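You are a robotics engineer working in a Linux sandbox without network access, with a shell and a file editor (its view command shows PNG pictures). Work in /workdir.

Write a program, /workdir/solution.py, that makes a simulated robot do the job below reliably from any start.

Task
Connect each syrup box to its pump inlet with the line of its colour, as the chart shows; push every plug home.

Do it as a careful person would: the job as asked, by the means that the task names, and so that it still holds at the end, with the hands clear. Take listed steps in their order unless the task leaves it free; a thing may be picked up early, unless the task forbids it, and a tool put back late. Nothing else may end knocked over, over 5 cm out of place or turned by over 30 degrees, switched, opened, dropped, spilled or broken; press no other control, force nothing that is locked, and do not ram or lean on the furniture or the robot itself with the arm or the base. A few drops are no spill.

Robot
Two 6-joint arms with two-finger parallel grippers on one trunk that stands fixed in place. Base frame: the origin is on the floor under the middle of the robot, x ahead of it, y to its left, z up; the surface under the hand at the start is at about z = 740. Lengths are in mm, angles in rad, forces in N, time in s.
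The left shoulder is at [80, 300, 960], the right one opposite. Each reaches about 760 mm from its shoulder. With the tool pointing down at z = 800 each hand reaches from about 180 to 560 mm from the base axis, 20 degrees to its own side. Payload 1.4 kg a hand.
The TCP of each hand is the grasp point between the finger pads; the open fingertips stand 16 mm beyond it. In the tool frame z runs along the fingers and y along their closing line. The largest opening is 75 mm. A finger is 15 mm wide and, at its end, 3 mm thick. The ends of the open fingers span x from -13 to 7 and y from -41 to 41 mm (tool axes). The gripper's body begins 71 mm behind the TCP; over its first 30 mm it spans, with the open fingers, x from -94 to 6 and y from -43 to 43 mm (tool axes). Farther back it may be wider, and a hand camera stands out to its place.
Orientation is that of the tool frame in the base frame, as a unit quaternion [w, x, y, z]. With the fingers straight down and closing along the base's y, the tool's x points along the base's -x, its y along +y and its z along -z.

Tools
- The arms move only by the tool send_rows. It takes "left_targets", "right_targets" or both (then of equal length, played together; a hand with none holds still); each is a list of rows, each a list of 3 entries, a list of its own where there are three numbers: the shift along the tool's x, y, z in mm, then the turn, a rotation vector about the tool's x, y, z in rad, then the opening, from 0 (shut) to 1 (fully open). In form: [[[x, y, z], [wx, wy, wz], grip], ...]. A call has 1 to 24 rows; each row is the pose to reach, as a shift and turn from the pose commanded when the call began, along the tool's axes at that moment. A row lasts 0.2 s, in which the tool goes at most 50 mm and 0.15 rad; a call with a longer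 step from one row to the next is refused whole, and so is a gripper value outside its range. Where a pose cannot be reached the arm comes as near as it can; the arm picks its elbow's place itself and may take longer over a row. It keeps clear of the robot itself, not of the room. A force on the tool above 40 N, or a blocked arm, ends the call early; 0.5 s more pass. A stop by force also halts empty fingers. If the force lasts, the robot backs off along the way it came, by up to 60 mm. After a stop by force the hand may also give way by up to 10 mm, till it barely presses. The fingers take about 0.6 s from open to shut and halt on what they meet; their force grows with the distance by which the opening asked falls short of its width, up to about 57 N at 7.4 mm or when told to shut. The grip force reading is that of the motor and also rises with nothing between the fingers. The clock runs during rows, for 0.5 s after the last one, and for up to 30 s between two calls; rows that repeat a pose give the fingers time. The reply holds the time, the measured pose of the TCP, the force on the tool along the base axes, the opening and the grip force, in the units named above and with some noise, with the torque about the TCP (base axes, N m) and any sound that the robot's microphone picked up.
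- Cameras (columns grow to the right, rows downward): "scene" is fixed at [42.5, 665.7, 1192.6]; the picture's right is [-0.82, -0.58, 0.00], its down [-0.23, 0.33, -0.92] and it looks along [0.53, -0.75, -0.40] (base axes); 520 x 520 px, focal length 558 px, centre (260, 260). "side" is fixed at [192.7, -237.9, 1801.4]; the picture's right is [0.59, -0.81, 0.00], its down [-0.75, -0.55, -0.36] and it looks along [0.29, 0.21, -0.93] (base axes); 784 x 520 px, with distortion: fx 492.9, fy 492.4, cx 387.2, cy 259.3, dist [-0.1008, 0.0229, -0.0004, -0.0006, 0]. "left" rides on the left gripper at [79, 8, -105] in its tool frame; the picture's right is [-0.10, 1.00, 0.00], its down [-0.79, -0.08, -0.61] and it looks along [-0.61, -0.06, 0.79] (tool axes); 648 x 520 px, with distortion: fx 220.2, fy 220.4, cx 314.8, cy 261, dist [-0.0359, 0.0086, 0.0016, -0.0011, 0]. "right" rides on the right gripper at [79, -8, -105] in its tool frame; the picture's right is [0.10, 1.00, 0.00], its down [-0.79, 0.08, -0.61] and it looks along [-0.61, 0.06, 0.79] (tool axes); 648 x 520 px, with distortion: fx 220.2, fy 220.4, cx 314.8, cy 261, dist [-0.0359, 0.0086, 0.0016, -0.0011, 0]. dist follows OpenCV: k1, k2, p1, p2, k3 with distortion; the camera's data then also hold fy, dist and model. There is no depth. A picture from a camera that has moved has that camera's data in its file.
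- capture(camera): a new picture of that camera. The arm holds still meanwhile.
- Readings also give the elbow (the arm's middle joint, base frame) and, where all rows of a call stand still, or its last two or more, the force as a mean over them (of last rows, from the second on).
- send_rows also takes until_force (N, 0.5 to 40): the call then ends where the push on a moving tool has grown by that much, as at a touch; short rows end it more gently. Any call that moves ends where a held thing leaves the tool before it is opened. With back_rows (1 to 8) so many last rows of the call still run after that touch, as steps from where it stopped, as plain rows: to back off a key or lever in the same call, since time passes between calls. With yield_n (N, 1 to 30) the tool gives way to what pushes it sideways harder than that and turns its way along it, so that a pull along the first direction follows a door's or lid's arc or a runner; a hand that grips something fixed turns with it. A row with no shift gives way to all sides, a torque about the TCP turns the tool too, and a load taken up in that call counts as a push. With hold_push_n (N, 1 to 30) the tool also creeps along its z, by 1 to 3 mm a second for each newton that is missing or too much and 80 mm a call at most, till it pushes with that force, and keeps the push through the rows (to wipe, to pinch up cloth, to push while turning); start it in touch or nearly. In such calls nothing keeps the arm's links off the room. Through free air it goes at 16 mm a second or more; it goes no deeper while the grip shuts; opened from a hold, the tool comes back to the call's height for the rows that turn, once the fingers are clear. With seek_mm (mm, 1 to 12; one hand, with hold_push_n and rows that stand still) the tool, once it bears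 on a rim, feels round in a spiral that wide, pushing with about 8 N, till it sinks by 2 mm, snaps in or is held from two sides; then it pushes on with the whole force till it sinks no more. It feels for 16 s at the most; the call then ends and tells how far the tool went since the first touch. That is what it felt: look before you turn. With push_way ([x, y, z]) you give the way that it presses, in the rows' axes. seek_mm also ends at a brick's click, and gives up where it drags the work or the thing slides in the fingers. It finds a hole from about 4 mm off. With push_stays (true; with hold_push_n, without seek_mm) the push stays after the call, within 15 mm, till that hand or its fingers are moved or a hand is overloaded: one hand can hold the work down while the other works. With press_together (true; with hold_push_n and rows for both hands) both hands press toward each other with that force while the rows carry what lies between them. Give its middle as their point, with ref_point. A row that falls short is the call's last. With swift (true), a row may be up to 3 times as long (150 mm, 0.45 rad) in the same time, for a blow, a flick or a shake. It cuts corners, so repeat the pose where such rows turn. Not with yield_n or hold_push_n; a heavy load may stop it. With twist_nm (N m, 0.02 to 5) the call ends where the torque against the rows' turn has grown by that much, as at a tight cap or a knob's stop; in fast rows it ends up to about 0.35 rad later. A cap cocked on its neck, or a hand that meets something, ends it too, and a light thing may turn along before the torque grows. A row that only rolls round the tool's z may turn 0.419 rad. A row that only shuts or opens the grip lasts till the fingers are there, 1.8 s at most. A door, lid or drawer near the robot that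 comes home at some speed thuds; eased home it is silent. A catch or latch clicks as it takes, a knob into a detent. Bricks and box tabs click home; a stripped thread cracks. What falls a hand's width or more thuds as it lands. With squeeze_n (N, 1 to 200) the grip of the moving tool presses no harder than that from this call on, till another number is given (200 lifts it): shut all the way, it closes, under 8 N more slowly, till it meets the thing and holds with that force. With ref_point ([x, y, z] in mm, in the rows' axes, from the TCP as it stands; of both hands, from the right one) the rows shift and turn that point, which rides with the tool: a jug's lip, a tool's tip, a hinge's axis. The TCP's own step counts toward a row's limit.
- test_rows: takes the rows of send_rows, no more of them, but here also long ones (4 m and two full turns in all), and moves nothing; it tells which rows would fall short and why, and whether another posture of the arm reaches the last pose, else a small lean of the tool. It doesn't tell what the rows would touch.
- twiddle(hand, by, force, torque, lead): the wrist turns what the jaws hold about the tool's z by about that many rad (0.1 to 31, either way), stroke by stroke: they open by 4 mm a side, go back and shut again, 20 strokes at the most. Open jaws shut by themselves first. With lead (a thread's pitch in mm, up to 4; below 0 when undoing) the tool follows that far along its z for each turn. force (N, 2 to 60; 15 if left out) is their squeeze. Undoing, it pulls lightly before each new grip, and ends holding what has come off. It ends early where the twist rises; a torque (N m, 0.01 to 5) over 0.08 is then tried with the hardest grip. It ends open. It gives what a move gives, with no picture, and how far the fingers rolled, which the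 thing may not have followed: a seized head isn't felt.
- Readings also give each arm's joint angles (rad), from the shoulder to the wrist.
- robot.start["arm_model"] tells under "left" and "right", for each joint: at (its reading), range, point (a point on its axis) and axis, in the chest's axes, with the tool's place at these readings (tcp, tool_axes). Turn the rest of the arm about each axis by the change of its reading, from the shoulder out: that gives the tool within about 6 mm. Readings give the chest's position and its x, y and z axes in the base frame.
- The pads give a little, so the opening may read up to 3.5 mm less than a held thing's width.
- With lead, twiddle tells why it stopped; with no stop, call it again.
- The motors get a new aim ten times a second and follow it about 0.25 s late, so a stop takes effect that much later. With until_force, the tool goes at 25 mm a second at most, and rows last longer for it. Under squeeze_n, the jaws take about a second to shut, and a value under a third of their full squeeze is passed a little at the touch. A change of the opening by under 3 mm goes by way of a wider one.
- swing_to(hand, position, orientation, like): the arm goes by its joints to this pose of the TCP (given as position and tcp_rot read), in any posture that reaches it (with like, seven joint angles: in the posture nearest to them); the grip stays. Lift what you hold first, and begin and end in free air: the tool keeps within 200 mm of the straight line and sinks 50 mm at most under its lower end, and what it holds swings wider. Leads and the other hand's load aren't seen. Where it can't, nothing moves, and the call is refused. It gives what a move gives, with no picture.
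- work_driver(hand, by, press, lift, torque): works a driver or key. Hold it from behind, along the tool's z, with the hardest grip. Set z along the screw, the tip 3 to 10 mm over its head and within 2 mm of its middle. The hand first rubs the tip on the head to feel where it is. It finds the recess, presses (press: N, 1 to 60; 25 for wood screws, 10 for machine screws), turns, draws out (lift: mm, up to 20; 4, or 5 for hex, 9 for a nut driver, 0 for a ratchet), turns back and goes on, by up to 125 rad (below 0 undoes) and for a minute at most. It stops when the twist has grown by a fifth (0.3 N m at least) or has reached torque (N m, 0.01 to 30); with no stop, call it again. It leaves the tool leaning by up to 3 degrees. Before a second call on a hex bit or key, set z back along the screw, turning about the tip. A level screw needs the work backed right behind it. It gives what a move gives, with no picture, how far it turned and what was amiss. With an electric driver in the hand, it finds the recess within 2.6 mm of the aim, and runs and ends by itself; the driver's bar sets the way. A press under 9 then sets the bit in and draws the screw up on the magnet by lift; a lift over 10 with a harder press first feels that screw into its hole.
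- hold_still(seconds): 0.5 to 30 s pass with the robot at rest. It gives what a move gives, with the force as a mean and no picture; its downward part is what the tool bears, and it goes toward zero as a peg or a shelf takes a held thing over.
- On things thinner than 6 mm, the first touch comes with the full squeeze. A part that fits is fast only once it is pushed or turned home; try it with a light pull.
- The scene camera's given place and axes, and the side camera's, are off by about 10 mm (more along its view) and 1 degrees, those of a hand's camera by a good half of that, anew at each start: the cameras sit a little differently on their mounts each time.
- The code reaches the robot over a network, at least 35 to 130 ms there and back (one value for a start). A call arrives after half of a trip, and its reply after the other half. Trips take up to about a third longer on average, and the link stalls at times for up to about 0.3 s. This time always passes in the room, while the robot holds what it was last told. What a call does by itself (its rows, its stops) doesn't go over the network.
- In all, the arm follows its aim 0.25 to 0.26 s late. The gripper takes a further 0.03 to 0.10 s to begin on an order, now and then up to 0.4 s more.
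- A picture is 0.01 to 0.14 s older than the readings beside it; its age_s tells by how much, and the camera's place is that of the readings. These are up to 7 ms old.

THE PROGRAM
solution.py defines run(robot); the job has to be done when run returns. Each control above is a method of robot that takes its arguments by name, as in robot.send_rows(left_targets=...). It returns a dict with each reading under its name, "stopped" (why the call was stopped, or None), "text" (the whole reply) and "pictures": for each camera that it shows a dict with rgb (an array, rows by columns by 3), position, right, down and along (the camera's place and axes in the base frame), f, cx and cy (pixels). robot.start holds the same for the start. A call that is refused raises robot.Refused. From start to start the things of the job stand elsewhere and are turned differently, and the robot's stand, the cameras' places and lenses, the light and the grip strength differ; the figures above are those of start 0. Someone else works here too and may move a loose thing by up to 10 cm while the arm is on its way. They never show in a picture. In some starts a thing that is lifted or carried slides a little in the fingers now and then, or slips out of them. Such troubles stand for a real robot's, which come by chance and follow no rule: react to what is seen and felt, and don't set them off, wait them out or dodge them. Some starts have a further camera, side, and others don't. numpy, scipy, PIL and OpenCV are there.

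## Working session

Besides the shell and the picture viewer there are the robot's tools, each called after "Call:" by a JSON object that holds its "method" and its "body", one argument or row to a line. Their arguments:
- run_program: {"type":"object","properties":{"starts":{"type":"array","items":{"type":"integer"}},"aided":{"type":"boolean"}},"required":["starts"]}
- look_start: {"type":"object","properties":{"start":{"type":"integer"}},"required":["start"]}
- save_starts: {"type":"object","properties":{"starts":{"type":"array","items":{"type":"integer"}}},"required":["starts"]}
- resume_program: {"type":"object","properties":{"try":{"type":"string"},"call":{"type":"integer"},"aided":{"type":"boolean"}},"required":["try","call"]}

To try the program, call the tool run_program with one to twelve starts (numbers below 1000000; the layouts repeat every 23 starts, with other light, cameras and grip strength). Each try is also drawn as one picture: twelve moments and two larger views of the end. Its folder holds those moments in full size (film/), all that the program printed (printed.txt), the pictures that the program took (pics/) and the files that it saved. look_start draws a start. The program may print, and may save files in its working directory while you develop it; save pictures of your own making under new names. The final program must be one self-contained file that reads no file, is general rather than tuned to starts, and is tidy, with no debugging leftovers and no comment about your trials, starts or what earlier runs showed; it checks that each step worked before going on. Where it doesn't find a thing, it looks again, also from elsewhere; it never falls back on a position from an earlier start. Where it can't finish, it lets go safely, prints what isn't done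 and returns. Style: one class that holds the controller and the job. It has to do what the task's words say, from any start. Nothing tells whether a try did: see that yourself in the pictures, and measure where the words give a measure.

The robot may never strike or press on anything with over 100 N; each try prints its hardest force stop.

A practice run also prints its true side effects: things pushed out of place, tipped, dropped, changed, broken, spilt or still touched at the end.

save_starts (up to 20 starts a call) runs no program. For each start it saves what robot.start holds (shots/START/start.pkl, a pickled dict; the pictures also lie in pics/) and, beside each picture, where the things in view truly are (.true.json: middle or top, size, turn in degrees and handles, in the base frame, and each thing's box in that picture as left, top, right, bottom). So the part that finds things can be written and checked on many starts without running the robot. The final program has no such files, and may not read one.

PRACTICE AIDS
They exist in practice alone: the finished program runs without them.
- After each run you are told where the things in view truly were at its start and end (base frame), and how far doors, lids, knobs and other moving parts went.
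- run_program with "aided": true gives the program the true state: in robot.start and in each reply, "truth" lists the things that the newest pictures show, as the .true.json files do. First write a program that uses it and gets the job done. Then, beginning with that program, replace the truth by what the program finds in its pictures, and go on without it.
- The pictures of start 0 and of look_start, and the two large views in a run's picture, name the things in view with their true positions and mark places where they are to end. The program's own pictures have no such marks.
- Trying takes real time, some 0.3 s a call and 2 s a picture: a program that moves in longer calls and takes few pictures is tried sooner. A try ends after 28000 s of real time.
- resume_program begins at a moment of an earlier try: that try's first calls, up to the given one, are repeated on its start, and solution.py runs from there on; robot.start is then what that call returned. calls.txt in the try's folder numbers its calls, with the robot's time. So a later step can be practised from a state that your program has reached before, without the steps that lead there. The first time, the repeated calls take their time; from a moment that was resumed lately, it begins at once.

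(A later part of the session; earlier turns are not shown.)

```bash
cd /workdir && cat parts/5plan.py
```

```text
    # ---------------------------------------------------------------- planning

    def hand_shape(self, arm, joints, opening):
        """Centres and radii of balls that stand for a hand, and for the plug in it."""
        position, turn, pivots, _ = self.forward(arm, joints + self.offsets(arm, joints))
        half = opening / 2
        edges = np.vstack([np.linspace((-13, half + 3, 16), (-55, half + 18, -36), 8),
                           np.linspace((-55, half + 18, -36), (-94, half + 28, -57), 6),
                           np.linspace((-55, half + 4, -36), (-94, half + 8, -57), 6),
                           np.linspace((-20, half + 15, -22), (-44, half + 30, -62), 5),
                           np.linspace((6, half + 3, 16), (8, half + 31, -62), 8),
                           np.linspace((-94, 0, -71), (-94, 43, -71), 3),
                           list(itertools.product((-94, -44, 6), [43], (-71, -101)))])
        balls = [(*point, 0) for point in np.vstack([edges, edges * [1, -1, 1]])]
        balls += [(*WRIST, 36), (*WRIST + 36 * Z, 36), (*arm.camera[0], 26), (35, 0, -105, 12)]
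        if arm.held:
            balls += [(*arm.held.centre + along * arm.held.axis, 0) for along in (-25, 12)]
        balls = np.array(balls)
        wrist = position + turn @ WRIST
        shaft = self.unit(pivots[4] - wrist)
        lid = 85 * shaft + 30 * SPOKES[::3, 1:] @ [turn[:, 2], np.cross(shaft, turn[:, 2])]
        return (np.vstack([position + balls[:, :3] @ turn.T, wrist + 55 * shaft, wrist + lid]),
                np.r_[balls[:, 3], 34, [9] * len(lid)])

    def clearance(self, arm, joints, opening):
        """How far a hand keeps from boxes, pump and seated plugs, and its body from the table."""
        centres, radii = self.hand_shape(arm, joints, opening)
        blocks = [(name, SIZES[name] * [0.5, 0, 0.5], SIZES[name] / 2) for name in self.found]
        blocks += [(port.front, (-22, INLET_PITCH * (2 - port.index), SOCKET_HEIGHT), (22, 9, 9))
                   for port in self.ports if port.done]
        least = np.min((centres[:, 2] - radii - TABLE)[radii > 0])
        for name, middle, half in blocks:
            foot, axes = self.front(name)
            out = np.abs((centres - foot) @ axes - middle) - half
            gaps = np.linalg.norm(np.maximum(out, 0), axis=1) + np.minimum(out.max(axis=1), 0)
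            least = min(least, np.min(gaps - radii))
        return least

    def fits(self, arm, pose, opening, room, margin=0.0):
        """Whether the hand reaches a pose and has room there."""
        joints = self.joints_for(arm, pose, margin) if arm.side * pose[0][1] > -200 else None
        return joints is not None and self.clearance(arm, joints, opening) > room

    def travel(self, arm, goal):
        """Goes to a pose by the lowest way that keeps clear; False if it did not get there."""
        start, last = self.pose(arm), self.joints_for(arm, goal)
        if last is None:
            return False
        opening = max(arm.opening, self.reading[arm.name + "_opening"])
        room = min(22, *(self.clearance(arm, joints, opening) for joints in (arm.joints, last))) - 2
        ways = [[self.joints_for(arm, (np.r_[place[:2] - back * X[:2], TABLE + height], turn))
                 for place, turn in (start, goal) if place[2] < TABLE + height - 10 or back]
                for height, back in itertools.product((HOVER, 120, 190, 260), (0, 40, 80))]
        for way in sorted(ways, key=lambda way: sum(joints is None for joints in way)):
            way = [joints for joints in way if joints is not None] + [last]
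            path = [joints for a, b in zip([arm.joints, *way], way)
                    for joints in self.steps(arm, a, b, 20)]
            if all(self.clearance(arm, joints, opening) > room for joints in path):
                if arm.held:
                    return self.carry(arm, path)
                return self.drive(arm, way) and self.lag(arm, last) < MOST_LAG
        log(' NO WAY', self.robot.n, start[0], goal[0], room)
        return False

    def carry(self, arm, path):
        """Takes a plug along a path in short legs, and gives up where a caught line holds it."""
        for leg in np.array_split(path, (len(path) + 3) // 4):
            if not self.drive(arm, list(leg), CARRY_PACE) or self.lag(arm, leg[-1]) > arm.leash:
                log('  held back', self.robot.n, round(self.lag(arm, leg[-1])))
                return False
            if self.lag(arm, leg[-1]) > 12: log('  lag', round(self.lag(arm, leg[-1])))
        return True

    def squared(self, plug, grasp):
        """Centre and axis of a lying plug once fingers that close askew have turned it."""
        axis = self.level(self.heading_of(plug.axis) + grasp.skew)
        return plug.centre + 7 * (axis - plug.axis), axis

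    def grasp_pose(self, plug, grasp, height):
        """The pose with the fingertips round a lying plug and so high over the table."""
        centre, axis = self.squared(plug, grasp)
        heading = self.heading_of(grasp.sense * axis)
        turn = self.attitude(heading, grasp.tilt, grasp.lean)
        up = -self.attitude(heading, 0, grasp.lean)[:, 2]
        tips = centre - GRASP_BEHIND * grasp.tilt / TILT * self.level(heading)
        return tips + up * (TABLE + height - tips[2]) / up[2] - turn @ TIP, turn

    def ideal_hold(self, colour):
        turn = self.attitude(0, TILT)
        return Record(colour=colour, axis=X @ turn,
                      centre=TIP + np.array([GRASP_BEHIND, 0, BARREL_RADIUS]) @ turn)

    def held_pose(self, held, centre, axis):
        """The pose that brings a held plug to a place, with the fingers closing level."""
        aside = self.unit(np.cross(Z, axis)) * np.sign(held.axis @ [-1, 0, 1])
        turn = (np.c_[axis, aside, np.cross(axis, aside)]
                @ np.array([held.axis, Y, np.cross(held.axis, Y)]))
        return centre - turn @ held.centre, turn

    def port_pose(self, held, port, gap, offset=(0, 0)):
        """The pose with a held plug's tip so far before a port, and aside and above by offset."""
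        mouth, way = self.socket(port.front, port.index)
        shift = self.front(port.front)[1] @ [-gap - NOZZLE_END, *offset]
        return self.held_pose(held, mouth + shift, way)

    def serves(self, arm, port, held=None):
        """Whether an arm can push a plug home, held as it is or else as it should be."""
        if not held and port.front != "pump" and arm.side * self.seat(port)[0][1] < -100:
            return False
        room, margin = (-2, 0.0) if held else (-30, 0.04)
        held = held or self.ideal_hold(port.colour)
        return all(self.fits(arm, self.port_pose(held, port, gap), 17, room, margin)
                   for gap in (BARREL_END - NOZZLE_END, 20))

    def has_room(self, plug, grasp, spare=2.0):
        """Whether the hand can come down for a grasp, with so much to spare."""
        room = spare + (2 if grasp.opening > 30 else -1)
        return all(self.fits(grasp.arm, self.grasp_pose(plug, grasp, height), grasp.opening,
                             room, spare / 100) for height in (0, 35, HOVER))

    def choose_grasp(self, plug, port, arms):
        """The best way to pick up a plug; it is direct if it serves to push the plug home."""
        options = []
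        for arm in arms:
            serves, far_over = self.serves(arm, port), arm.side * plug.centre[1] < -150
            for sense, tilt, lean, (skew, opening) in itertools.product(
                    (1, -1), (TILT, *OTHER_TILTS), (0, 10, -10, 20, -20, 30, -30),
                    ((0, 33), (0, 26), (13, 35), (-13, 35), (26, 39), (-26, 39))):
                direct = serves and sense == 1 and tilt == TILT and abs(lean) < 30
                cost = ((abs(lean) + abs(skew)) / 30 + abs(lean) // 30 + (opening < 30) / 2
                        + 0.9 * far_over + 2.5 * self.setbacks(plug, (arm.name, sense)))
                if not direct:
                    cost += 3 + abs(tilt / DEG - 25) / 50 + (sense < 0) + (not serves) / 2
                options.append(Record(arm=arm, sense=sense, tilt=tilt, lean=lean * DEG,
                                      skew=skew * DEG, opening=opening, direct=direct, cost=cost))
        beyond = set()
        for grasp in sorted(options, key=lambda option: option.cost):
            kind = grasp.arm.name, grasp.sense, grasp.tilt, grasp.skew
            if not (grasp.lean or kind in beyond
                    or self.fits(grasp.arm, self.grasp_pose(plug, grasp, 0), 0, -np.inf, -0.2)):
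                beyond.add(kind)
            if kind not in beyond and self.has_room(plug, grasp):
                return grasp
        return None

    def choose_pinch(self, colour, end):
        """A free stretch of hose near a line's end and a grasp for it, or None."""
        own = cv2.GaussianBlur(self.ground[colour], (0, 0), 1.5)
        dx, dy = np.gradient(own)
        across = np.arctan2(*(cv2.GaussianBlur(product, (0, 0), 4)
                              for product in (2 * dx * dy, dx * dx - dy * dy))) / 2
        costs = self.distance(GRID, end) + 400 * self.crowding(colour)
        for centre, _ in self.failed:
            costs += 60 * (self.distance(GRID, centre) < 25)
        for port in self.ports:
            if port.done or port.filled:
                costs += 120 * (self.distance(GRID, self.seat(port)[0] - 50 * X) < 55)
        cells = np.argwhere((own > 0.55) & (self.distance(GRID, end) > 45)
                            & (np.abs(GRID[..., 0] - self.row() + 140) < 125))
        for cell, lean, arm, sense, tilt in itertools.product(
                sorted(map(tuple, cells), key=lambda cell: costs[cell])[:600:10],
                (0, 0.3, -0.3), self.arms.values(), (1, -1), (0.0, 0.4)):
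            hose = Record(centre=GRID[cell], axis=self.level(across[cell] + np.pi / 2))
            grasp = Record(arm=arm, sense=sense, tilt=tilt, lean=lean, skew=0.0, opening=26)
            if self.has_room(hose, grasp, 4):
                return hose, grasp
        return None

    def setbacks(self, plug, way=None):
        """How often picking has failed at this plug's place, in one way or in any."""
        return sum(np.linalg.norm(centre - plug.centre) < 20 and way in (None, tried)
                   for centre, tried in self.failed)

    def crowding(self, colour):
        """How much of the other lines lies round each cell of the grid."""
        return cv2.GaussianBlur(sum(self.ground[other] for other in COLOURS if other != colour),
                                (0, 0), 10 / GRID_STEP)

    def on_grid(self, values, points):
        return self.sample(values, (np.atleast_2d(points) - GRID[0, 0])[:, 1::-1] / GRID_STEP)

    def choose_spot(self, arm, port):
        """A free place to lay the held plug, where it can be taken so as to be pushed home."""
        lay = arm.held.lay
        here = lay.centre if port.front == "pump" else self.pose(arm)[0]
        backs, ys, twists = np.mgrid[50:191:20, -540:541:20, -45:46:15].reshape(3, -1)
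        centres = np.c_[self.row() - backs, ys, np.full(len(ys), TABLE + BARREL_RADIUS)]
        # Once a plug is let go, its springy hose turns it most of the way back into line.
        trails = (centres - lay.centre + 150 * lay.axis)[:, :2]
        laid, sprung = (self.level(self.heading_of(trails.T) + share * twists * DEG)
                        for share in (1, 0.15))
        costs = (self.distance(centres, here) / 150
                 + self.distance(centres, self.seat(port)[0]) / 400
                 + np.maximum(150 - np.linalg.norm(trails, axis=1), 0) / 100
                 + (twists / 150) ** 2 - (laid - sprung)[:, 0] / 5)
        crowding = self.crowding(port.colour)
        for along in (-25, 0, 25):
            costs += 8 * self.on_grid(crowding, centres + along * sprung)
        for centre in port.spots:
            costs += 2 * (self.distance(centres, centre) < 45)
        for other in self.ports:
            if other.colour == port.colour and other.done:
                spans = self.distance(centres - 100 * laid, self.seat(other)[0] - 100 * X)
                costs += np.maximum(spans - (LINE_LENGTH - 150), 0) / 10
        grasps = [Record(arm=taker, sense=1, tilt=TILT, lean=0.0, skew=skew)
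                  for taker in self.arms.values() if self.serves(taker, port)
                  for skew in (0.3, -0.3)]
        costs += 20 * np.all([grasp.arm.side * ys < -170 for grasp in grasps], axis=0)
        fallback = None
        for i in np.argsort(costs)[:2000]:
            spot, then = (Record(centre=centres[i], axis=axes[i]) for axes in (laid, sprung))
            over = self.held_pose(arm.held, spot.centre + 12 * Z, spot.axis)
            if not self.fits(arm, over, 30, 10, 0.03):
                continue
            if any(self.fits(grasp.arm, self.grasp_pose(then, grasp, 0), 35, 8, 0.06)
                   for grasp in grasps):
                return spot
            if not fallback and self.distance(spot.centre, lay.centre) > 80:
                fallback = spot
        return fallback

    def row(self):
        """The x of the row of fronts."""
        return np.median([self.front(name)[0][0] for name in self.found])
```

```bash
cd /workdir && cat parts/6handle.py
```

```text
    # ---------------------------------------------------------------- handling

    def look_for(self, arm, plug):
        """Looks for a plug close by; gives the picture, and the plug as it lies now or None."""
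        view = self.look(arm, search=True)
        self.map_table(view)
        near = [(seen.quality - np.linalg.norm(seen.centre - plug.centre) / 100, seen)
                for seen in self.find_plugs(view, plug.colour)
                if seen.quality > 0.75 and np.linalg.norm(seen.centre - plug.centre) < 130]
        barrel = self.project(view, plug.centre + np.outer(range(-12, 13, 4), plug.axis))
        log(' look_for', self.robot.n, self.sample(view.maps["white"], barrel).mean().round(2), [(p.centre - plug.centre, round(self.heading_of(p.axis) / DEG), round(p.quality, 2), round(p.fit, 2)) for _, p in near])
        if self.sample(view.maps["white"], barrel).mean() < 0.4:  # hidden or shaded, not gone
            near.append((0.85, plug))
        return view, max(near, key=lambda pair: pair[0])[1] if near else None

    def hover(self, plug, port, grasp):
        """Goes over a plug and looks at it; gives it as it lies now, and a grasp or None."""
        arm = grasp.arm
        for _ in range(3):
            arm.opening = grasp.opening
            if not self.travel(arm, self.grasp_pose(plug, grasp, HOVER)):
                break
            view, plug = self.look_for(arm, plug)
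            if plug and not self.has_room(plug, grasp, 0):
                grasp = self.choose_grasp(plug, port, [arm])
            if not (plug and grasp):
                break
            (here, turn), (there, wanted) = self.pose(arm), self.grasp_pose(plug, grasp, HOVER)
            if (np.linalg.norm(there - here) < 30
                    and np.linalg.norm(self.turn_of(turn.T @ wanted)) < 0.4):
                self.mind_hoses(view, plug, grasp)
                return plug, grasp
        return plug, None

    def mind_hoses(self, view, plug, grasp):
        """Narrows a grasp, or keeps it over the hoses, if any lie where the fingers come down."""
        lines = sum(view.loose[colour] for colour in COLOURS if colour != plug.colour)
        position, turn = self.grasp_pose(plug, grasp, 3)
        along = self.squared(plug, grasp)[1]
        asides = np.outer((1, -1), np.arange(10, grasp.opening / 2 + 5)).ravel()
        spots = (position + turn @ TIP + asides[:, None, None] * np.cross(Z, along)
                 + np.arange(-6, 9, 2)[:, None] * grasp.sense * along)
        shares = self.sample(lines, self.project(view, spots)).mean(axis=1)
        free = np.abs(asides[shares > 0.2]).min(initial=99)
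        if free < 99:
            grasp.opening = 26 + 17 * abs(grasp.skew)
        grasp.height = OVER_HOSES if free < 15 else ON_TABLE
        if free < 99: log('  hoses', free)

    def clasp(self, plug, grasp):
        """Lowers the fingers round a plug; they stay shut only if they hold its barrel alone."""
        arm = grasp.arm
        rise = 11 * abs(np.sin(grasp.lean))
        for height in (grasp.height, OVER_HOSES + (grasp.height > 0) * 2):
            self.move(arm, self.grasp_pose(plug, grasp, height + rise), pace=6, learn=False)
            width = self.grip(arm, 0)
            log('  clasp', self.robot.n, G(grasp), height, (self.pose(arm)[0] - self.grasp_pose(plug, grasp, height + rise)[0]) @ self.turn(self.heading_of(plug.axis) * Z), 'width', width)
            if HELD_WIDTH[0] < width < HELD_WIDTH[1]:
                position, turn = self.pose(arm)
                if height == ON_TABLE:
                    position[2] = TABLE + rise - (turn @ TIP)[2]
                centre, axis = self.squared(plug, grasp)
                arm.held = Record(colour=plug.colour, lay=plug,
                                  centre=(centre - position) @ turn * [1, 0, 1],
                                  axis=self.unit(axis @ turn * [1, 0, 1]))
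                break
            self.grip(arm, grasp.opening)
            if width < HELD_WIDTH[0]:
                break

    def pick(self, plug, port, grasp):
        """Picks up a plug; gives the grasp that holds it, or None."""
        plug, grasp = self.hover(plug, port, grasp)
        if not grasp:
            return None
        arm, close = grasp.arm, self.grasp_pose(plug, grasp, 26)
        arm.opening = 3  # shut fingers come down between hanging hoses, and then part them
        if self.move(arm, close, pace=20) and np.linalg.norm(self.pose(arm)[0] - close[0]) < 16:
            self.grip(arm, grasp.opening)
            self.clasp(plug, grasp)
        else: log('  not lowered', self.pose(arm)[0] - close[0])
        self.move(arm, self.grasp_pose(plug, grasp, 50), pace=18)
        return grasp if self.holds(arm) else None

    def holds(self, arm):
        return bool(arm.held) and self.reading[arm.name + "_opening"] > HELD_WIDTH[0]

    def let_go(self, arm, retreat):
        """Opens the fingers and draws them back."""
        self.grip(arm, 30)
        arm.held = None
        position, turn = self.pose(arm)
        self.move(arm, (position + retreat, turn), pace=15)

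    def set_down(self, arm, port):
        """Lays what the hand holds on the table, if it can where it suits its port."""
        spot = self.choose_spot(arm, port) if self.holds(arm) else None
        log(' set_down', self.robot.n, spot and (spot.centre, round(self.heading_of(spot.axis) / DEG)), self.reading[arm.name + '_opening'])
        if spot:
            position, turn = self.held_pose(arm.held, spot.centre, spot.axis)
            self.travel(arm, (position + 35 * Z, turn))
            port.spots.append(spot.centre)
        self.lower(arm)

    def lower(self, arm):
        """Lays what the hand holds straight down."""
        position, turn = self.pose(arm)
        lowest = min((turn @ TIP)[2], (turn @ arm.held.centre)[2] - BARREL_RADIUS)
        for height in (0, 15, 30):
            pose = np.r_[position[:2], TABLE + height - lowest], turn
            if self.reading[arm.name + "_opening"] > 2 and self.fits(arm, pose, 30, 2):
                self.move(arm, pose, pace=12, learn=False)
                break
        self.let_go(arm, 45 * Z)

    def tug(self, colour, end):
        """Pinches a line near an end that cannot be taken, and draws that into the open."""
        hose, grasp = self.choose_pinch(colour, end) or (None, None)
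        log('TUG', self.robot.n, colour, end, hose and (hose.centre, grasp.arm.name, grasp.tilt, grasp.lean))
        if not hose:
            return
        arm = grasp.arm
        self.failed.append((hose.centre, None))
        self.make_way(arm, hose.centre)
        arm.opening = grasp.opening
        if not self.travel(arm, self.grasp_pose(hose, grasp, HOVER)):
            return
        view, asides = self.look(arm), np.arange(-24, 25)
        spots = hose.centre + np.outer(asides, np.cross(Z, hose.axis))
        shares = self.sample(view.maps[colour], self.project(view, spots + 4 * Z))
        scores = np.convolve(shares, np.ones(7) / 7, "same") - np.abs(asides) / 100
        hose.centre = spots[scores.argmax()]
        log('  hose', asides[scores.argmax()], scores.max().round(2))
        if scores.max() < 0.4 or not self.has_room(hose, grasp, -2):
            return
        self.move(arm, self.grasp_pose(hose, grasp, 30), self.grasp_pose(hose, grasp, ON_TABLE),
                  pace=12, learn=False)
        if self.grip(arm, 0) > 2:
            middle = self.row() - 130
            beyond_end = np.linalg.norm(hose.centre - end) > 130 or abs(middle - end[0]) < 45
            pull = 60 * beyond_end * self.unit(hose.centre - end) + (middle - end[0]) * X
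            pull[0] = np.clip(hose.centre[0] + pull[0], middle - 70, middle + 60) - hose.centre[0]
            log('  width', self.reading[arm.name + '_opening'], pull)
            self.draw(arm, pull * [1, 1, 0])
        self.let_go(arm, 55 * Z)

    def draw(self, arm, pull):
        """Lifts a pinched hose and draws it step by step, no further than it follows freely."""
        start, turn = self.pose(arm)
        count = int(np.linalg.norm(pull) / 18) + 2
        for share, height in zip(np.linspace(0, 1, count), [20] + [28] * (count - 2) + [12]):
            goal = start + share * pull + height * Z
            if not (self.fits(arm, (goal, turn), 26, -3)
                    and self.move(arm, (goal, turn), pace=20, learn=False)
                    and np.linalg.norm(self.pose(arm)[0] - goal) < 15):
                log('  held back', share, self.pose(arm)[0] - goal)
                return

    def measure_hold(self, view, pitch=False):
        """Finds how the plug lies between the fingers. Its barrel's rear face shows as a disc
        of deep colour; for its pitch, its front rim has to stand before a socket's pale ring."""
        held, (position, turn) = view.arm.held, view.tool
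        frame = np.array([held.axis, Y, np.cross(held.axis, Y)])
        middle = held.centre * [1, 0, 1]
        shifts = np.moveaxis(np.mgrid[-18:13:2.0, -1.5:1.6:0.3, -9:9.1:0.25], 0, 3)

        def rim(name, end, angles, radius):
            spokes = np.outer(np.cos(angles * DEG), frame[2]) + np.outer(np.sin(angles * DEG), Y)
            points = (middle + end * BARREL_END * held.axis + shifts @ frame
                      + radius * spokes[:, None, None, None])
            return self.sample(view.maps[name], self.project(view, position + points @ turn.T))

        inner, outer = (rim("pale", -1, np.linspace(-145, 145, 24), r) for r in (7.9, 9.3))
        rear = np.tanh((outer - inner) / 0.9).mean(axis=0)
        inner, outer = (rim("grey", 1, np.linspace(-49, 49, 11), r) for r in (8.0, 9.6))
        inner, outer = np.array([inner, outer]) / (np.percentile(outer, 95) + 1)
        front = (np.tanh((outer - inner) / 0.4) - 4 * np.clip(inner - 0.5, 0, 1)).mean(axis=0)
        rise = shifts[0, 0, :, 2] - shifts[0, 0, :, 2:]
        sight = (view.arm.camera[0] - middle) @ frame.T
        hidden = rise < 4 + 2 * BARREL_END * sight[2] / sight[0]
        scores = (rear[..., None] + 0.4 * pitch * np.where(hidden, 0.1, front[:, :, None])
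                  - 0.01 * np.abs(rise) - np.abs(shifts) @ [[0.015], [0], [0.005]])
        best = np.unravel_index(scores.argmax(), scores.shape)
        log('  hold', self.robot.n, shifts[best[:3]], rise[best[2:]], scores.max().round(2))
        held.centre = middle + (shifts[best[:3]] + Z * rise[best[2:]] / 2) @ frame
        held.axis = self.unit(2 * BARREL_END * held.axis + rise[best[2:]] * frame[2])

    def tip_offset(self, arm, port):
        """How deep the held plug's tip is in a port, and how far aside and above."""
        position, turn = self.pose(arm)
        tip = position + turn @ (arm.held.centre + NOZZLE_END * arm.held.axis)
        return (tip - self.socket(port.front, port.index)[0]) @ self.front(port.front)[1]

    def present(self, arm, port):
        """Holds the plug before its port, or beside it if that is hidden, and measures both."""
        arm.strain = np.zeros(6)
        for aside in (0, 70 * arm.side, -70 * arm.side):
            pose = self.port_pose(arm.held, port, 45, (aside, 10 + abs(aside) / 2))
            if not (self.travel(arm, pose) and self.holds(arm)):
                return False
            self.loosen(port.front, 2, 0.02)
            view = self.look(arm, search=True)
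            log(' present', self.robot.n, port.front in view.seen, self.state[self.slots[port.front]], H(self, arm))
            if port.front in view.seen:
                self.measure_hold(view)
                return self.serves(arm, port, arm.held) and (
                    abs(self.tip_offset(arm, port)[1]) < 35
                    or self.travel(arm, self.port_pose(arm.held, port, 45, (0, 10))))
        return False

    def line_up(self, arm, port, run_up):
        """Brings the plug's tip close before its port, looking as it goes.

        Gives False if the port is lost from sight or a caught line holds the hand back.
        """
        if not self.move(arm, self.port_pose(arm.held, port, 20), pace=20):
            return False
        for gap, gain, tolerance in ((11, 0.85, 4.0), (5, 0.55, 1.5)):
            for _ in range(4):
                if not self.land(arm, self.port_pose(arm.held, port, gap, AIM), run_up, gain):
                    return False
                astray = np.linalg.norm(self.tip_offset(arm, port)[1:] - AIM)
                if astray < tolerance:
                    break
                log('  astray', self.tip_offset(arm, port).round())
            if astray > tolerance + 4:
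                return False
            self.loosen(port.front, 0.5, 0.005)
            view = self.look(arm)
            log('  gap', gap, self.robot.n, port.front in view.seen, self.tip_offset(arm, port), arm.strain * 1000)
        self.measure_hold(view, pitch=True)
        return port.front in view.seen and self.holds(arm)

    def touch(self, arm, port, offset, run_up):
        """Runs the plug's tip against a socket, and so learns how far off the plug is held."""
        for _ in range(4):
            if not self.land(arm, self.port_pose(arm.held, port, -OVERRUN, offset), run_up, 0):
                return False
            depth = self.tip_offset(arm, port)[0]
            log('  peck', self.robot.n, offset, self.tip_offset(arm, port))
            sight = arm.held.centre - arm.camera[0]
            arm.held.centre = arm.held.centre - depth * sight / (sight @ arm.held.axis)
            if -2 < depth < OVERRUN - 1.7:
                break
        return self.holds(arm)

    def bear(self, arm, port, offset, force):
        """Pushes the held plug along its port with a force; gives its tip's offset then."""
        pose = self.port_pose(arm.held, port, -self.tip_offset(arm, port)[0], offset)
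        self.press(arm, pose, arm.held.centre + NOZZLE_END * arm.held.axis,
                   force * self.socket(port.front, port.index)[1])
        log('   F', force, self.tip_offset(arm, port), self.reading[arm.name + '_force'], self.snapped)
        return self.tip_offset(arm, port)

    def push(self, arm, port, offset, entered=False):
        """Pushes harder and harder till the plug snaps home; False if it would not go in."""
        depths, self.snapped = [self.tip_offset(arm, port)[0]], False
        forces = [*LIGHT_PUSHES, *HARD_PUSHES]
        while forces and len(depths) < 16 and self.holds(arm) and not self.snapped:
            if forces[0] in HARD_PUSHES and not entered:
                break
            depth, *aside = self.bear(arm, port, offset, forces[0])
            depths.append(depth)
            if forces[0] in HARD_PUSHES and depth < 4:
                break
            entered = entered or depth - depths[1] > 3.1
            offset = aside + np.clip(offset - aside, -2.5, 2.5)
            if depth - depths[-2] < 3.5:
                forces.pop(0)
        self.relax(arm)
        port.done = self.snapped
        return entered or port.done

    def sticks(self, arm, port):
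        """Whether the held plug withstands a light pull."""
        before = self.tip_offset(arm, port)
        after = self.bear(arm, port, before[1:], -2.5)
        self.relax(arm)
        return before[0] - after[0] < 4.5

    def leave(self, arm, port):
        """Lets go of a plug in its port; a box may have slid back under the push."""
        port.filled = True
        self.follow(port, self.tip_offset(arm, port)[0] - NOZZLE_END + BARREL_END)
        self.let_go(arm, 30 * Z - 12 * self.socket(port.front, port.index)[1])

    def follow(self, port, slide):
        if port.front != "pump":
            way = self.socket(port.front)[1]
            self.state[self.slots[port.front]][:2] += max(slide, 0) * way[:2]
            self.loosen(port.front, 5, 0.08)

    def plug_in(self, arm, port):
        """Feels for the socket with the held plug and pushes it in, or else draws it back."""
        if not self.present(arm, port):
            return
        run_up = self.run_up(arm, self.port_pose(arm.held, port, 0),
                             arm.held.centre + NOZZLE_END * arm.held.axis,
                             self.socket(port.front, port.index)[1])
        lined_up, drift = False, np.zeros(2)
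        for count, wanted in enumerate(AIM + PECKS, 1):
            offset = wanted - lined_up * drift
            if not ((lined_up or self.line_up(arm, port, run_up))
                    and self.touch(arm, port, offset, run_up)):
                break
            drift[0] = 0.7 * np.clip(self.tip_offset(arm, port)[1] - offset[0], -8, 8)
            gave_way = self.push(arm, port, offset)
            depth = self.tip_offset(arm, port)[0]
            if port.done or gave_way and self.sticks(arm, port) or not self.holds(arm):
                return self.leave(arm, port)
            lined_up = not gave_way and count % 5 > 0 and abs(drift[0]) < 3
            if gave_way:
                self.follow(port, depth)
                if not self.present(arm, port):
                    break
        self.move(arm, self.port_pose(arm.held, port, 45), pace=12)

    def push_home(self, port):
        """Takes hold of a plug that sticks in its port, and pushes it home."""
        arm = max(self.arms.values(), key=lambda arm: arm.side * self.seat(port)[0][1])
        held = self.ideal_hold(port.colour)
        log('HANDLE', self.robot.n, self.reading['clock'], port.colour, port.front, 'push_home')
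        self.make_way(arm, self.seat(port)[0])
        arm.opening = 32
        if not self.travel(arm, self.port_pose(held, port, 15, (0, 45))):
            return
        self.loosen(port.front, 2, 0.02)
        plug = self.plug_at(self.look(arm), port)
        log('  at', plug.fit, plug.centre - self.seat(port)[0])
        position, turn = self.held_pose(held, plug.centre - 3 * plug.axis, self.seat(port)[1])
        port.filled, over = plug.fit > SEEN, (position + 25 * Z, turn)
        if not (port.filled and self.move(arm, over, (position, turn), pace=10)):
            return
        if HELD_WIDTH[0] < self.grip(arm, 0) < HELD_WIDTH[1] + 1:
            arm.held = held
            self.push(arm, port, self.tip_offset(arm, port)[1:], entered=True)
            port.pushes += 1
        self.let_go(arm, 30 * Z - 12 * plug.axis)
```

```bash
cd /workdir && cat parts/7job.py
```

```text
    # --------------------------------------------------------------------- job

    def station(self, arm, x, y, z, heading, tilt):
        """Goes to a place over the table; y and heading (in degrees) count toward its side."""
        return self.travel(arm, (np.array([x, arm.side * y, z], float),
                                 self.attitude(arm.side * heading * DEG, tilt * DEG)))

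    def make_way(self, arm, *places):
        """Takes the other hand aside if an arm is to go far over to its side."""
        for other in self.arms.values():
            reach = max(other.side * place[1] for place in places)
            if other is not arm and other.side * self.pose(other)[0][1] < reach + 280:
                self.station(other, 340, min(reach + 320, 500), 940, 0, 15)

    def look_from(self, arm, *place):
        if self.station(arm, *place) and arm.opening < 75:
            self.grip(arm, 75)
        view = self.look(arm, search=True)
        self.map_table(view)
        return view

    def survey(self):
        """Calibrates the cameras, finds boxes and pump, and reads the chart."""
        for arm in self.arms.values():
            self.rest(arm)
            self.station(arm, *APART)
        for arm in self.arms.values():
            for place in SURVEY:
                if self.calibrate_mount(self.snap(arm)):
                    break
                self.station(arm, *place)
        for attempt, places in enumerate((SURVEY, FARTHER_OUT, SURVEY)):
            for arm in self.arms.values():
                for place in places:
                    self.look_from(arm, *place)
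                if "pump" in self.found:
                    x, y, _ = self.front("pump")[0]
                    self.look_from(arm, x - 80, 230, 830, 0, 38)
                    if not self.inlets():
                        aside = max(arm.side * (y - 80), 40) + 50 * attempt
                        self.read_chart(self.look_from(arm, x - 50, aside, 1090, 0, 60))
                self.station(arm, *APART)
            if self.inlets() and len(self.found) == len(FRONTS):
                break
        for colour, inlet in (self.inlets() or {}).items():
            self.ports += [Record(colour=colour, front=front, index=index, done=False,
                                  filled=False, missed=0, tries=0, pushes=0, spots=[])
                           for front, index in ((colour, 2), ("pump", inlet))
                           if colour in self.found]

    def check_port(self, views, port):
        """Notes whether a plug sticks in a port; one that is seen to be gone is to do again."""
        centre = self.seat(port)[0]
        fits = [self.plug_at(view, port).fit for view in views
                if port.front in view.seen and np.linalg.norm(centre - view.eye) < 520
                and self.in_sight(view, self.plug_corners(*self.seat(port)), view.hand).all()]
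        if fits:
            port.filled = max(fits) > SEEN
            port.missed = port.missed + 1 if port.done and max(fits) < 0.12 else 0
            if port.missed: log('  missed', port.colour, port.front, fits)
            if port.missed > 1:
                port.done = False

    def scan(self, outlook):
        """Looks over the table with both hands; gives each loose plug with its port."""
        views = [self.look_from(arm, self.row() + outlook[0], *outlook[1:])
                 for arm in sorted(self.arms.values(), key=lambda arm: self.pose(arm)[0][2])]
        for port in self.ports:
            self.check_port(views, port)
        pairs = []
        for colour in COLOURS:
            self.ground[colour] = np.max(
                [self.sample(view.loose[colour], self.project(view, GRID + 4 * Z))
                 * (view.arm.side * GRID[..., 1] > -80) for view in views], axis=0)
            ports = [port for port in self.ports
                     if port.colour == colour and not (port.done or port.filled)]
            if not ports:
                continue
            seen = [plug for view in views for plug in self.find_plugs(view, colour)]
            plugs = []
            for plug in sorted(seen, key=lambda plug: plug.distance / 2000 - plug.quality):
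                if plug.quality > 0.7 and all(
                        np.linalg.norm(plug.centre - other.centre) > 25 for other in plugs):
                    plugs.append(plug)
            plugs = plugs[:len(ports)]
            order = min(itertools.permutations(ports), key=lambda order: sum(
                (plug.centre[1] - self.seat(port)[0][1]) ** 2 for plug, port in zip(plugs, order)))
            pairs += zip(plugs, order)
        return pairs

    def rank(self, plug, port, grasp, others):
        """How late a plug should be taken.

        First come plugs that other lines might push off the table or against a front, or drag
        under the plugs in the pump. Else the work goes from the pump outward: a line's box end
        drags its pump end under the others, and a connected line hangs before the inner boxes.
        """
        out = self.row() - plug.centre[0]
        at_edge = np.clip((out - 160) / 50, 0, 1)
        cost = (5 * self.on_grid(self.crowding(plug.colour), plug.centre - 8 * plug.axis)[0]
                + 6 * max(1.2 - plug.quality, 0) - 1.5 * (out < 80))
        if grasp and grasp.direct:
            cost += 4 * sum(np.all(np.abs(other.centre - self.seat(port)[0] + 30 * X)[:2] < 65)
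                            for other, _ in others)
        if port.front == "pump":
            return cost + (min(grasp.cost, 1.0) if grasp else 3.0) - 5 * at_edge
        ys = {name: self.front(name)[0][1] for name in self.found}
        low, high = sorted((ys[port.front], ys["pump"]))
        cost += 2 + (grasp.cost if grasp else 4.5) - 1.5 * at_edge - 4 * (out > 235)
        cost += 2.5 * any(low < ys[its.front] < high for _, its in others)
        if any(other.colour == plug.colour for other, _ in others):
            return cost + 8
        return cost - bool(grasp) * np.clip((235 - abs(plug.centre[1] - ys["pump"])) / 15, 0, 6)

    def choose(self, pairs):
        """The plug to take next, with its port and its grasp; with none, its line is tugged."""
        options = []
        for plug, port in pairs:
            setbacks = self.setbacks(plug)
            if setbacks > 6:
                continue
            grasp = self.choose_grasp(plug, port, [] if setbacks in (3, 5) else self.arms.values())
            others = [(other, its) for other, its in pairs if other is not plug]
            cost = self.rank(plug, port, grasp, others) + 1.5 * port.tries + 2 * setbacks
            log('   ?', plug.colour, port.front, plug.centre.round(), round(self.heading_of(plug.axis) / DEG), round(plug.quality, 2), G(grasp), round(cost, 1))
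            options.append((cost, plug, port, grasp))
        return min(options, key=lambda option: option[0])[1:] if options else None

    def handle(self, plug, port, grasp):
        """Takes a plug and pushes it home, or else brings it where it is easier to take."""
        if not grasp:
            self.failed.append((plug.centre, None))
            return self.tug(plug.colour, plug.centre)
        arm, way = grasp.arm, (grasp.arm.name, grasp.sense)
        log('HANDLE', self.robot.n, self.reading['clock'], plug.colour, port.front, G(grasp))
        self.make_way(arm, plug.centre, self.seat(port)[0])
        grasp = self.pick(plug, port, grasp)
        if not grasp:
            self.failed.append((plug.centre, way))
            log(' PICK FAILED')
        else:
            arm.leash = min(LEAST_LAG + 6 * port.tries, MOST_LAG)
            port.tries += 1 if grasp.direct else 0.3
            if grasp.direct:
                self.plug_in(arm, port)
                log(' DONE' if port.done else ' INSERT FAILED', self.robot.n)
        if arm.held:
            self.set_down(arm, port)

    def fish(self, port, pairs):
        """Tugs at a line whose plug for a port is not in sight, far from its other end."""
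        port.tries += 1
        line = GRID[(cv2.GaussianBlur(self.ground[port.colour], (0, 0), 1.5) > 0.5)
                    & (GRID[..., 0] < self.row())]
        others = [self.seat(other)[0] for other in self.ports
                  if other.colour == port.colour and other is not port]
        others += [plug.centre for plug, other in pairs
                   if other.colour == port.colour and other is not port]
        if len(line):
            self.tug(port.colour, line[np.linalg.norm(line - others[-1], axis=1).argmax()])

    def work(self):
        """Looks and acts by turns; where there is nothing to take, it looks from elsewhere."""
        idle = 0
        while self.reading["clock"] < TIME_LIMIT and idle < 5 * len(OUTLOOKS):
            pairs = self.scan(OUTLOOKS[idle % len(OUTLOOKS)])
            left = [port for port in self.ports if not port.done and port.pushes < 3]
            if not left and not any(port.missed for port in self.ports):
                return
            stuck = [port for port in left if port.filled and port.tries < 8]
            choice = None if stuck else self.choose(pairs)
            idle = 0 if stuck or choice else idle + 1
            if stuck:
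                stuck[0].tries += 1
                self.push_home(stuck[0])
            elif choice:
                self.handle(*choice)
            elif left and idle % len(OUTLOOKS) == 1 and idle > 1:
                self.fish(min(left, key=lambda port: port.tries), pairs)

    def finish(self):
        """Lets go, takes the hands clear and tells what is not done."""
        for arm in self.arms.values():
            if arm.held:
                self.lower(arm)
            elif arm.opening == 0:
                self.let_go(arm, 45 * Z)
            if self.pose(arm)[0][2] < TABLE + 150:
                self.station(arm, *APART)
        missing = [f"{name} front not found" for name in FRONTS if name not in self.found]
        if not self.inlets():
            missing.append("chart not read")
        missing += [f"{port.colour} line not home in the {port.front} socket"
                    for port in self.ports if not port.done]
        print("Not done: " + "; ".join(missing) if missing else "Every plug snapped home.")

    def run(self):
        try:
            self.survey()
            log((self.state[26:].reshape(6,3)*[1,1,57.3]).round().tolist(), self.inlets())
            self.work()
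        except (self.robot.Refused, ValueError, LookupError, cv2.error) as error:
            log(traceback.format_exc())
            print(f"Stopped early: {error}")
        self.finish()
```

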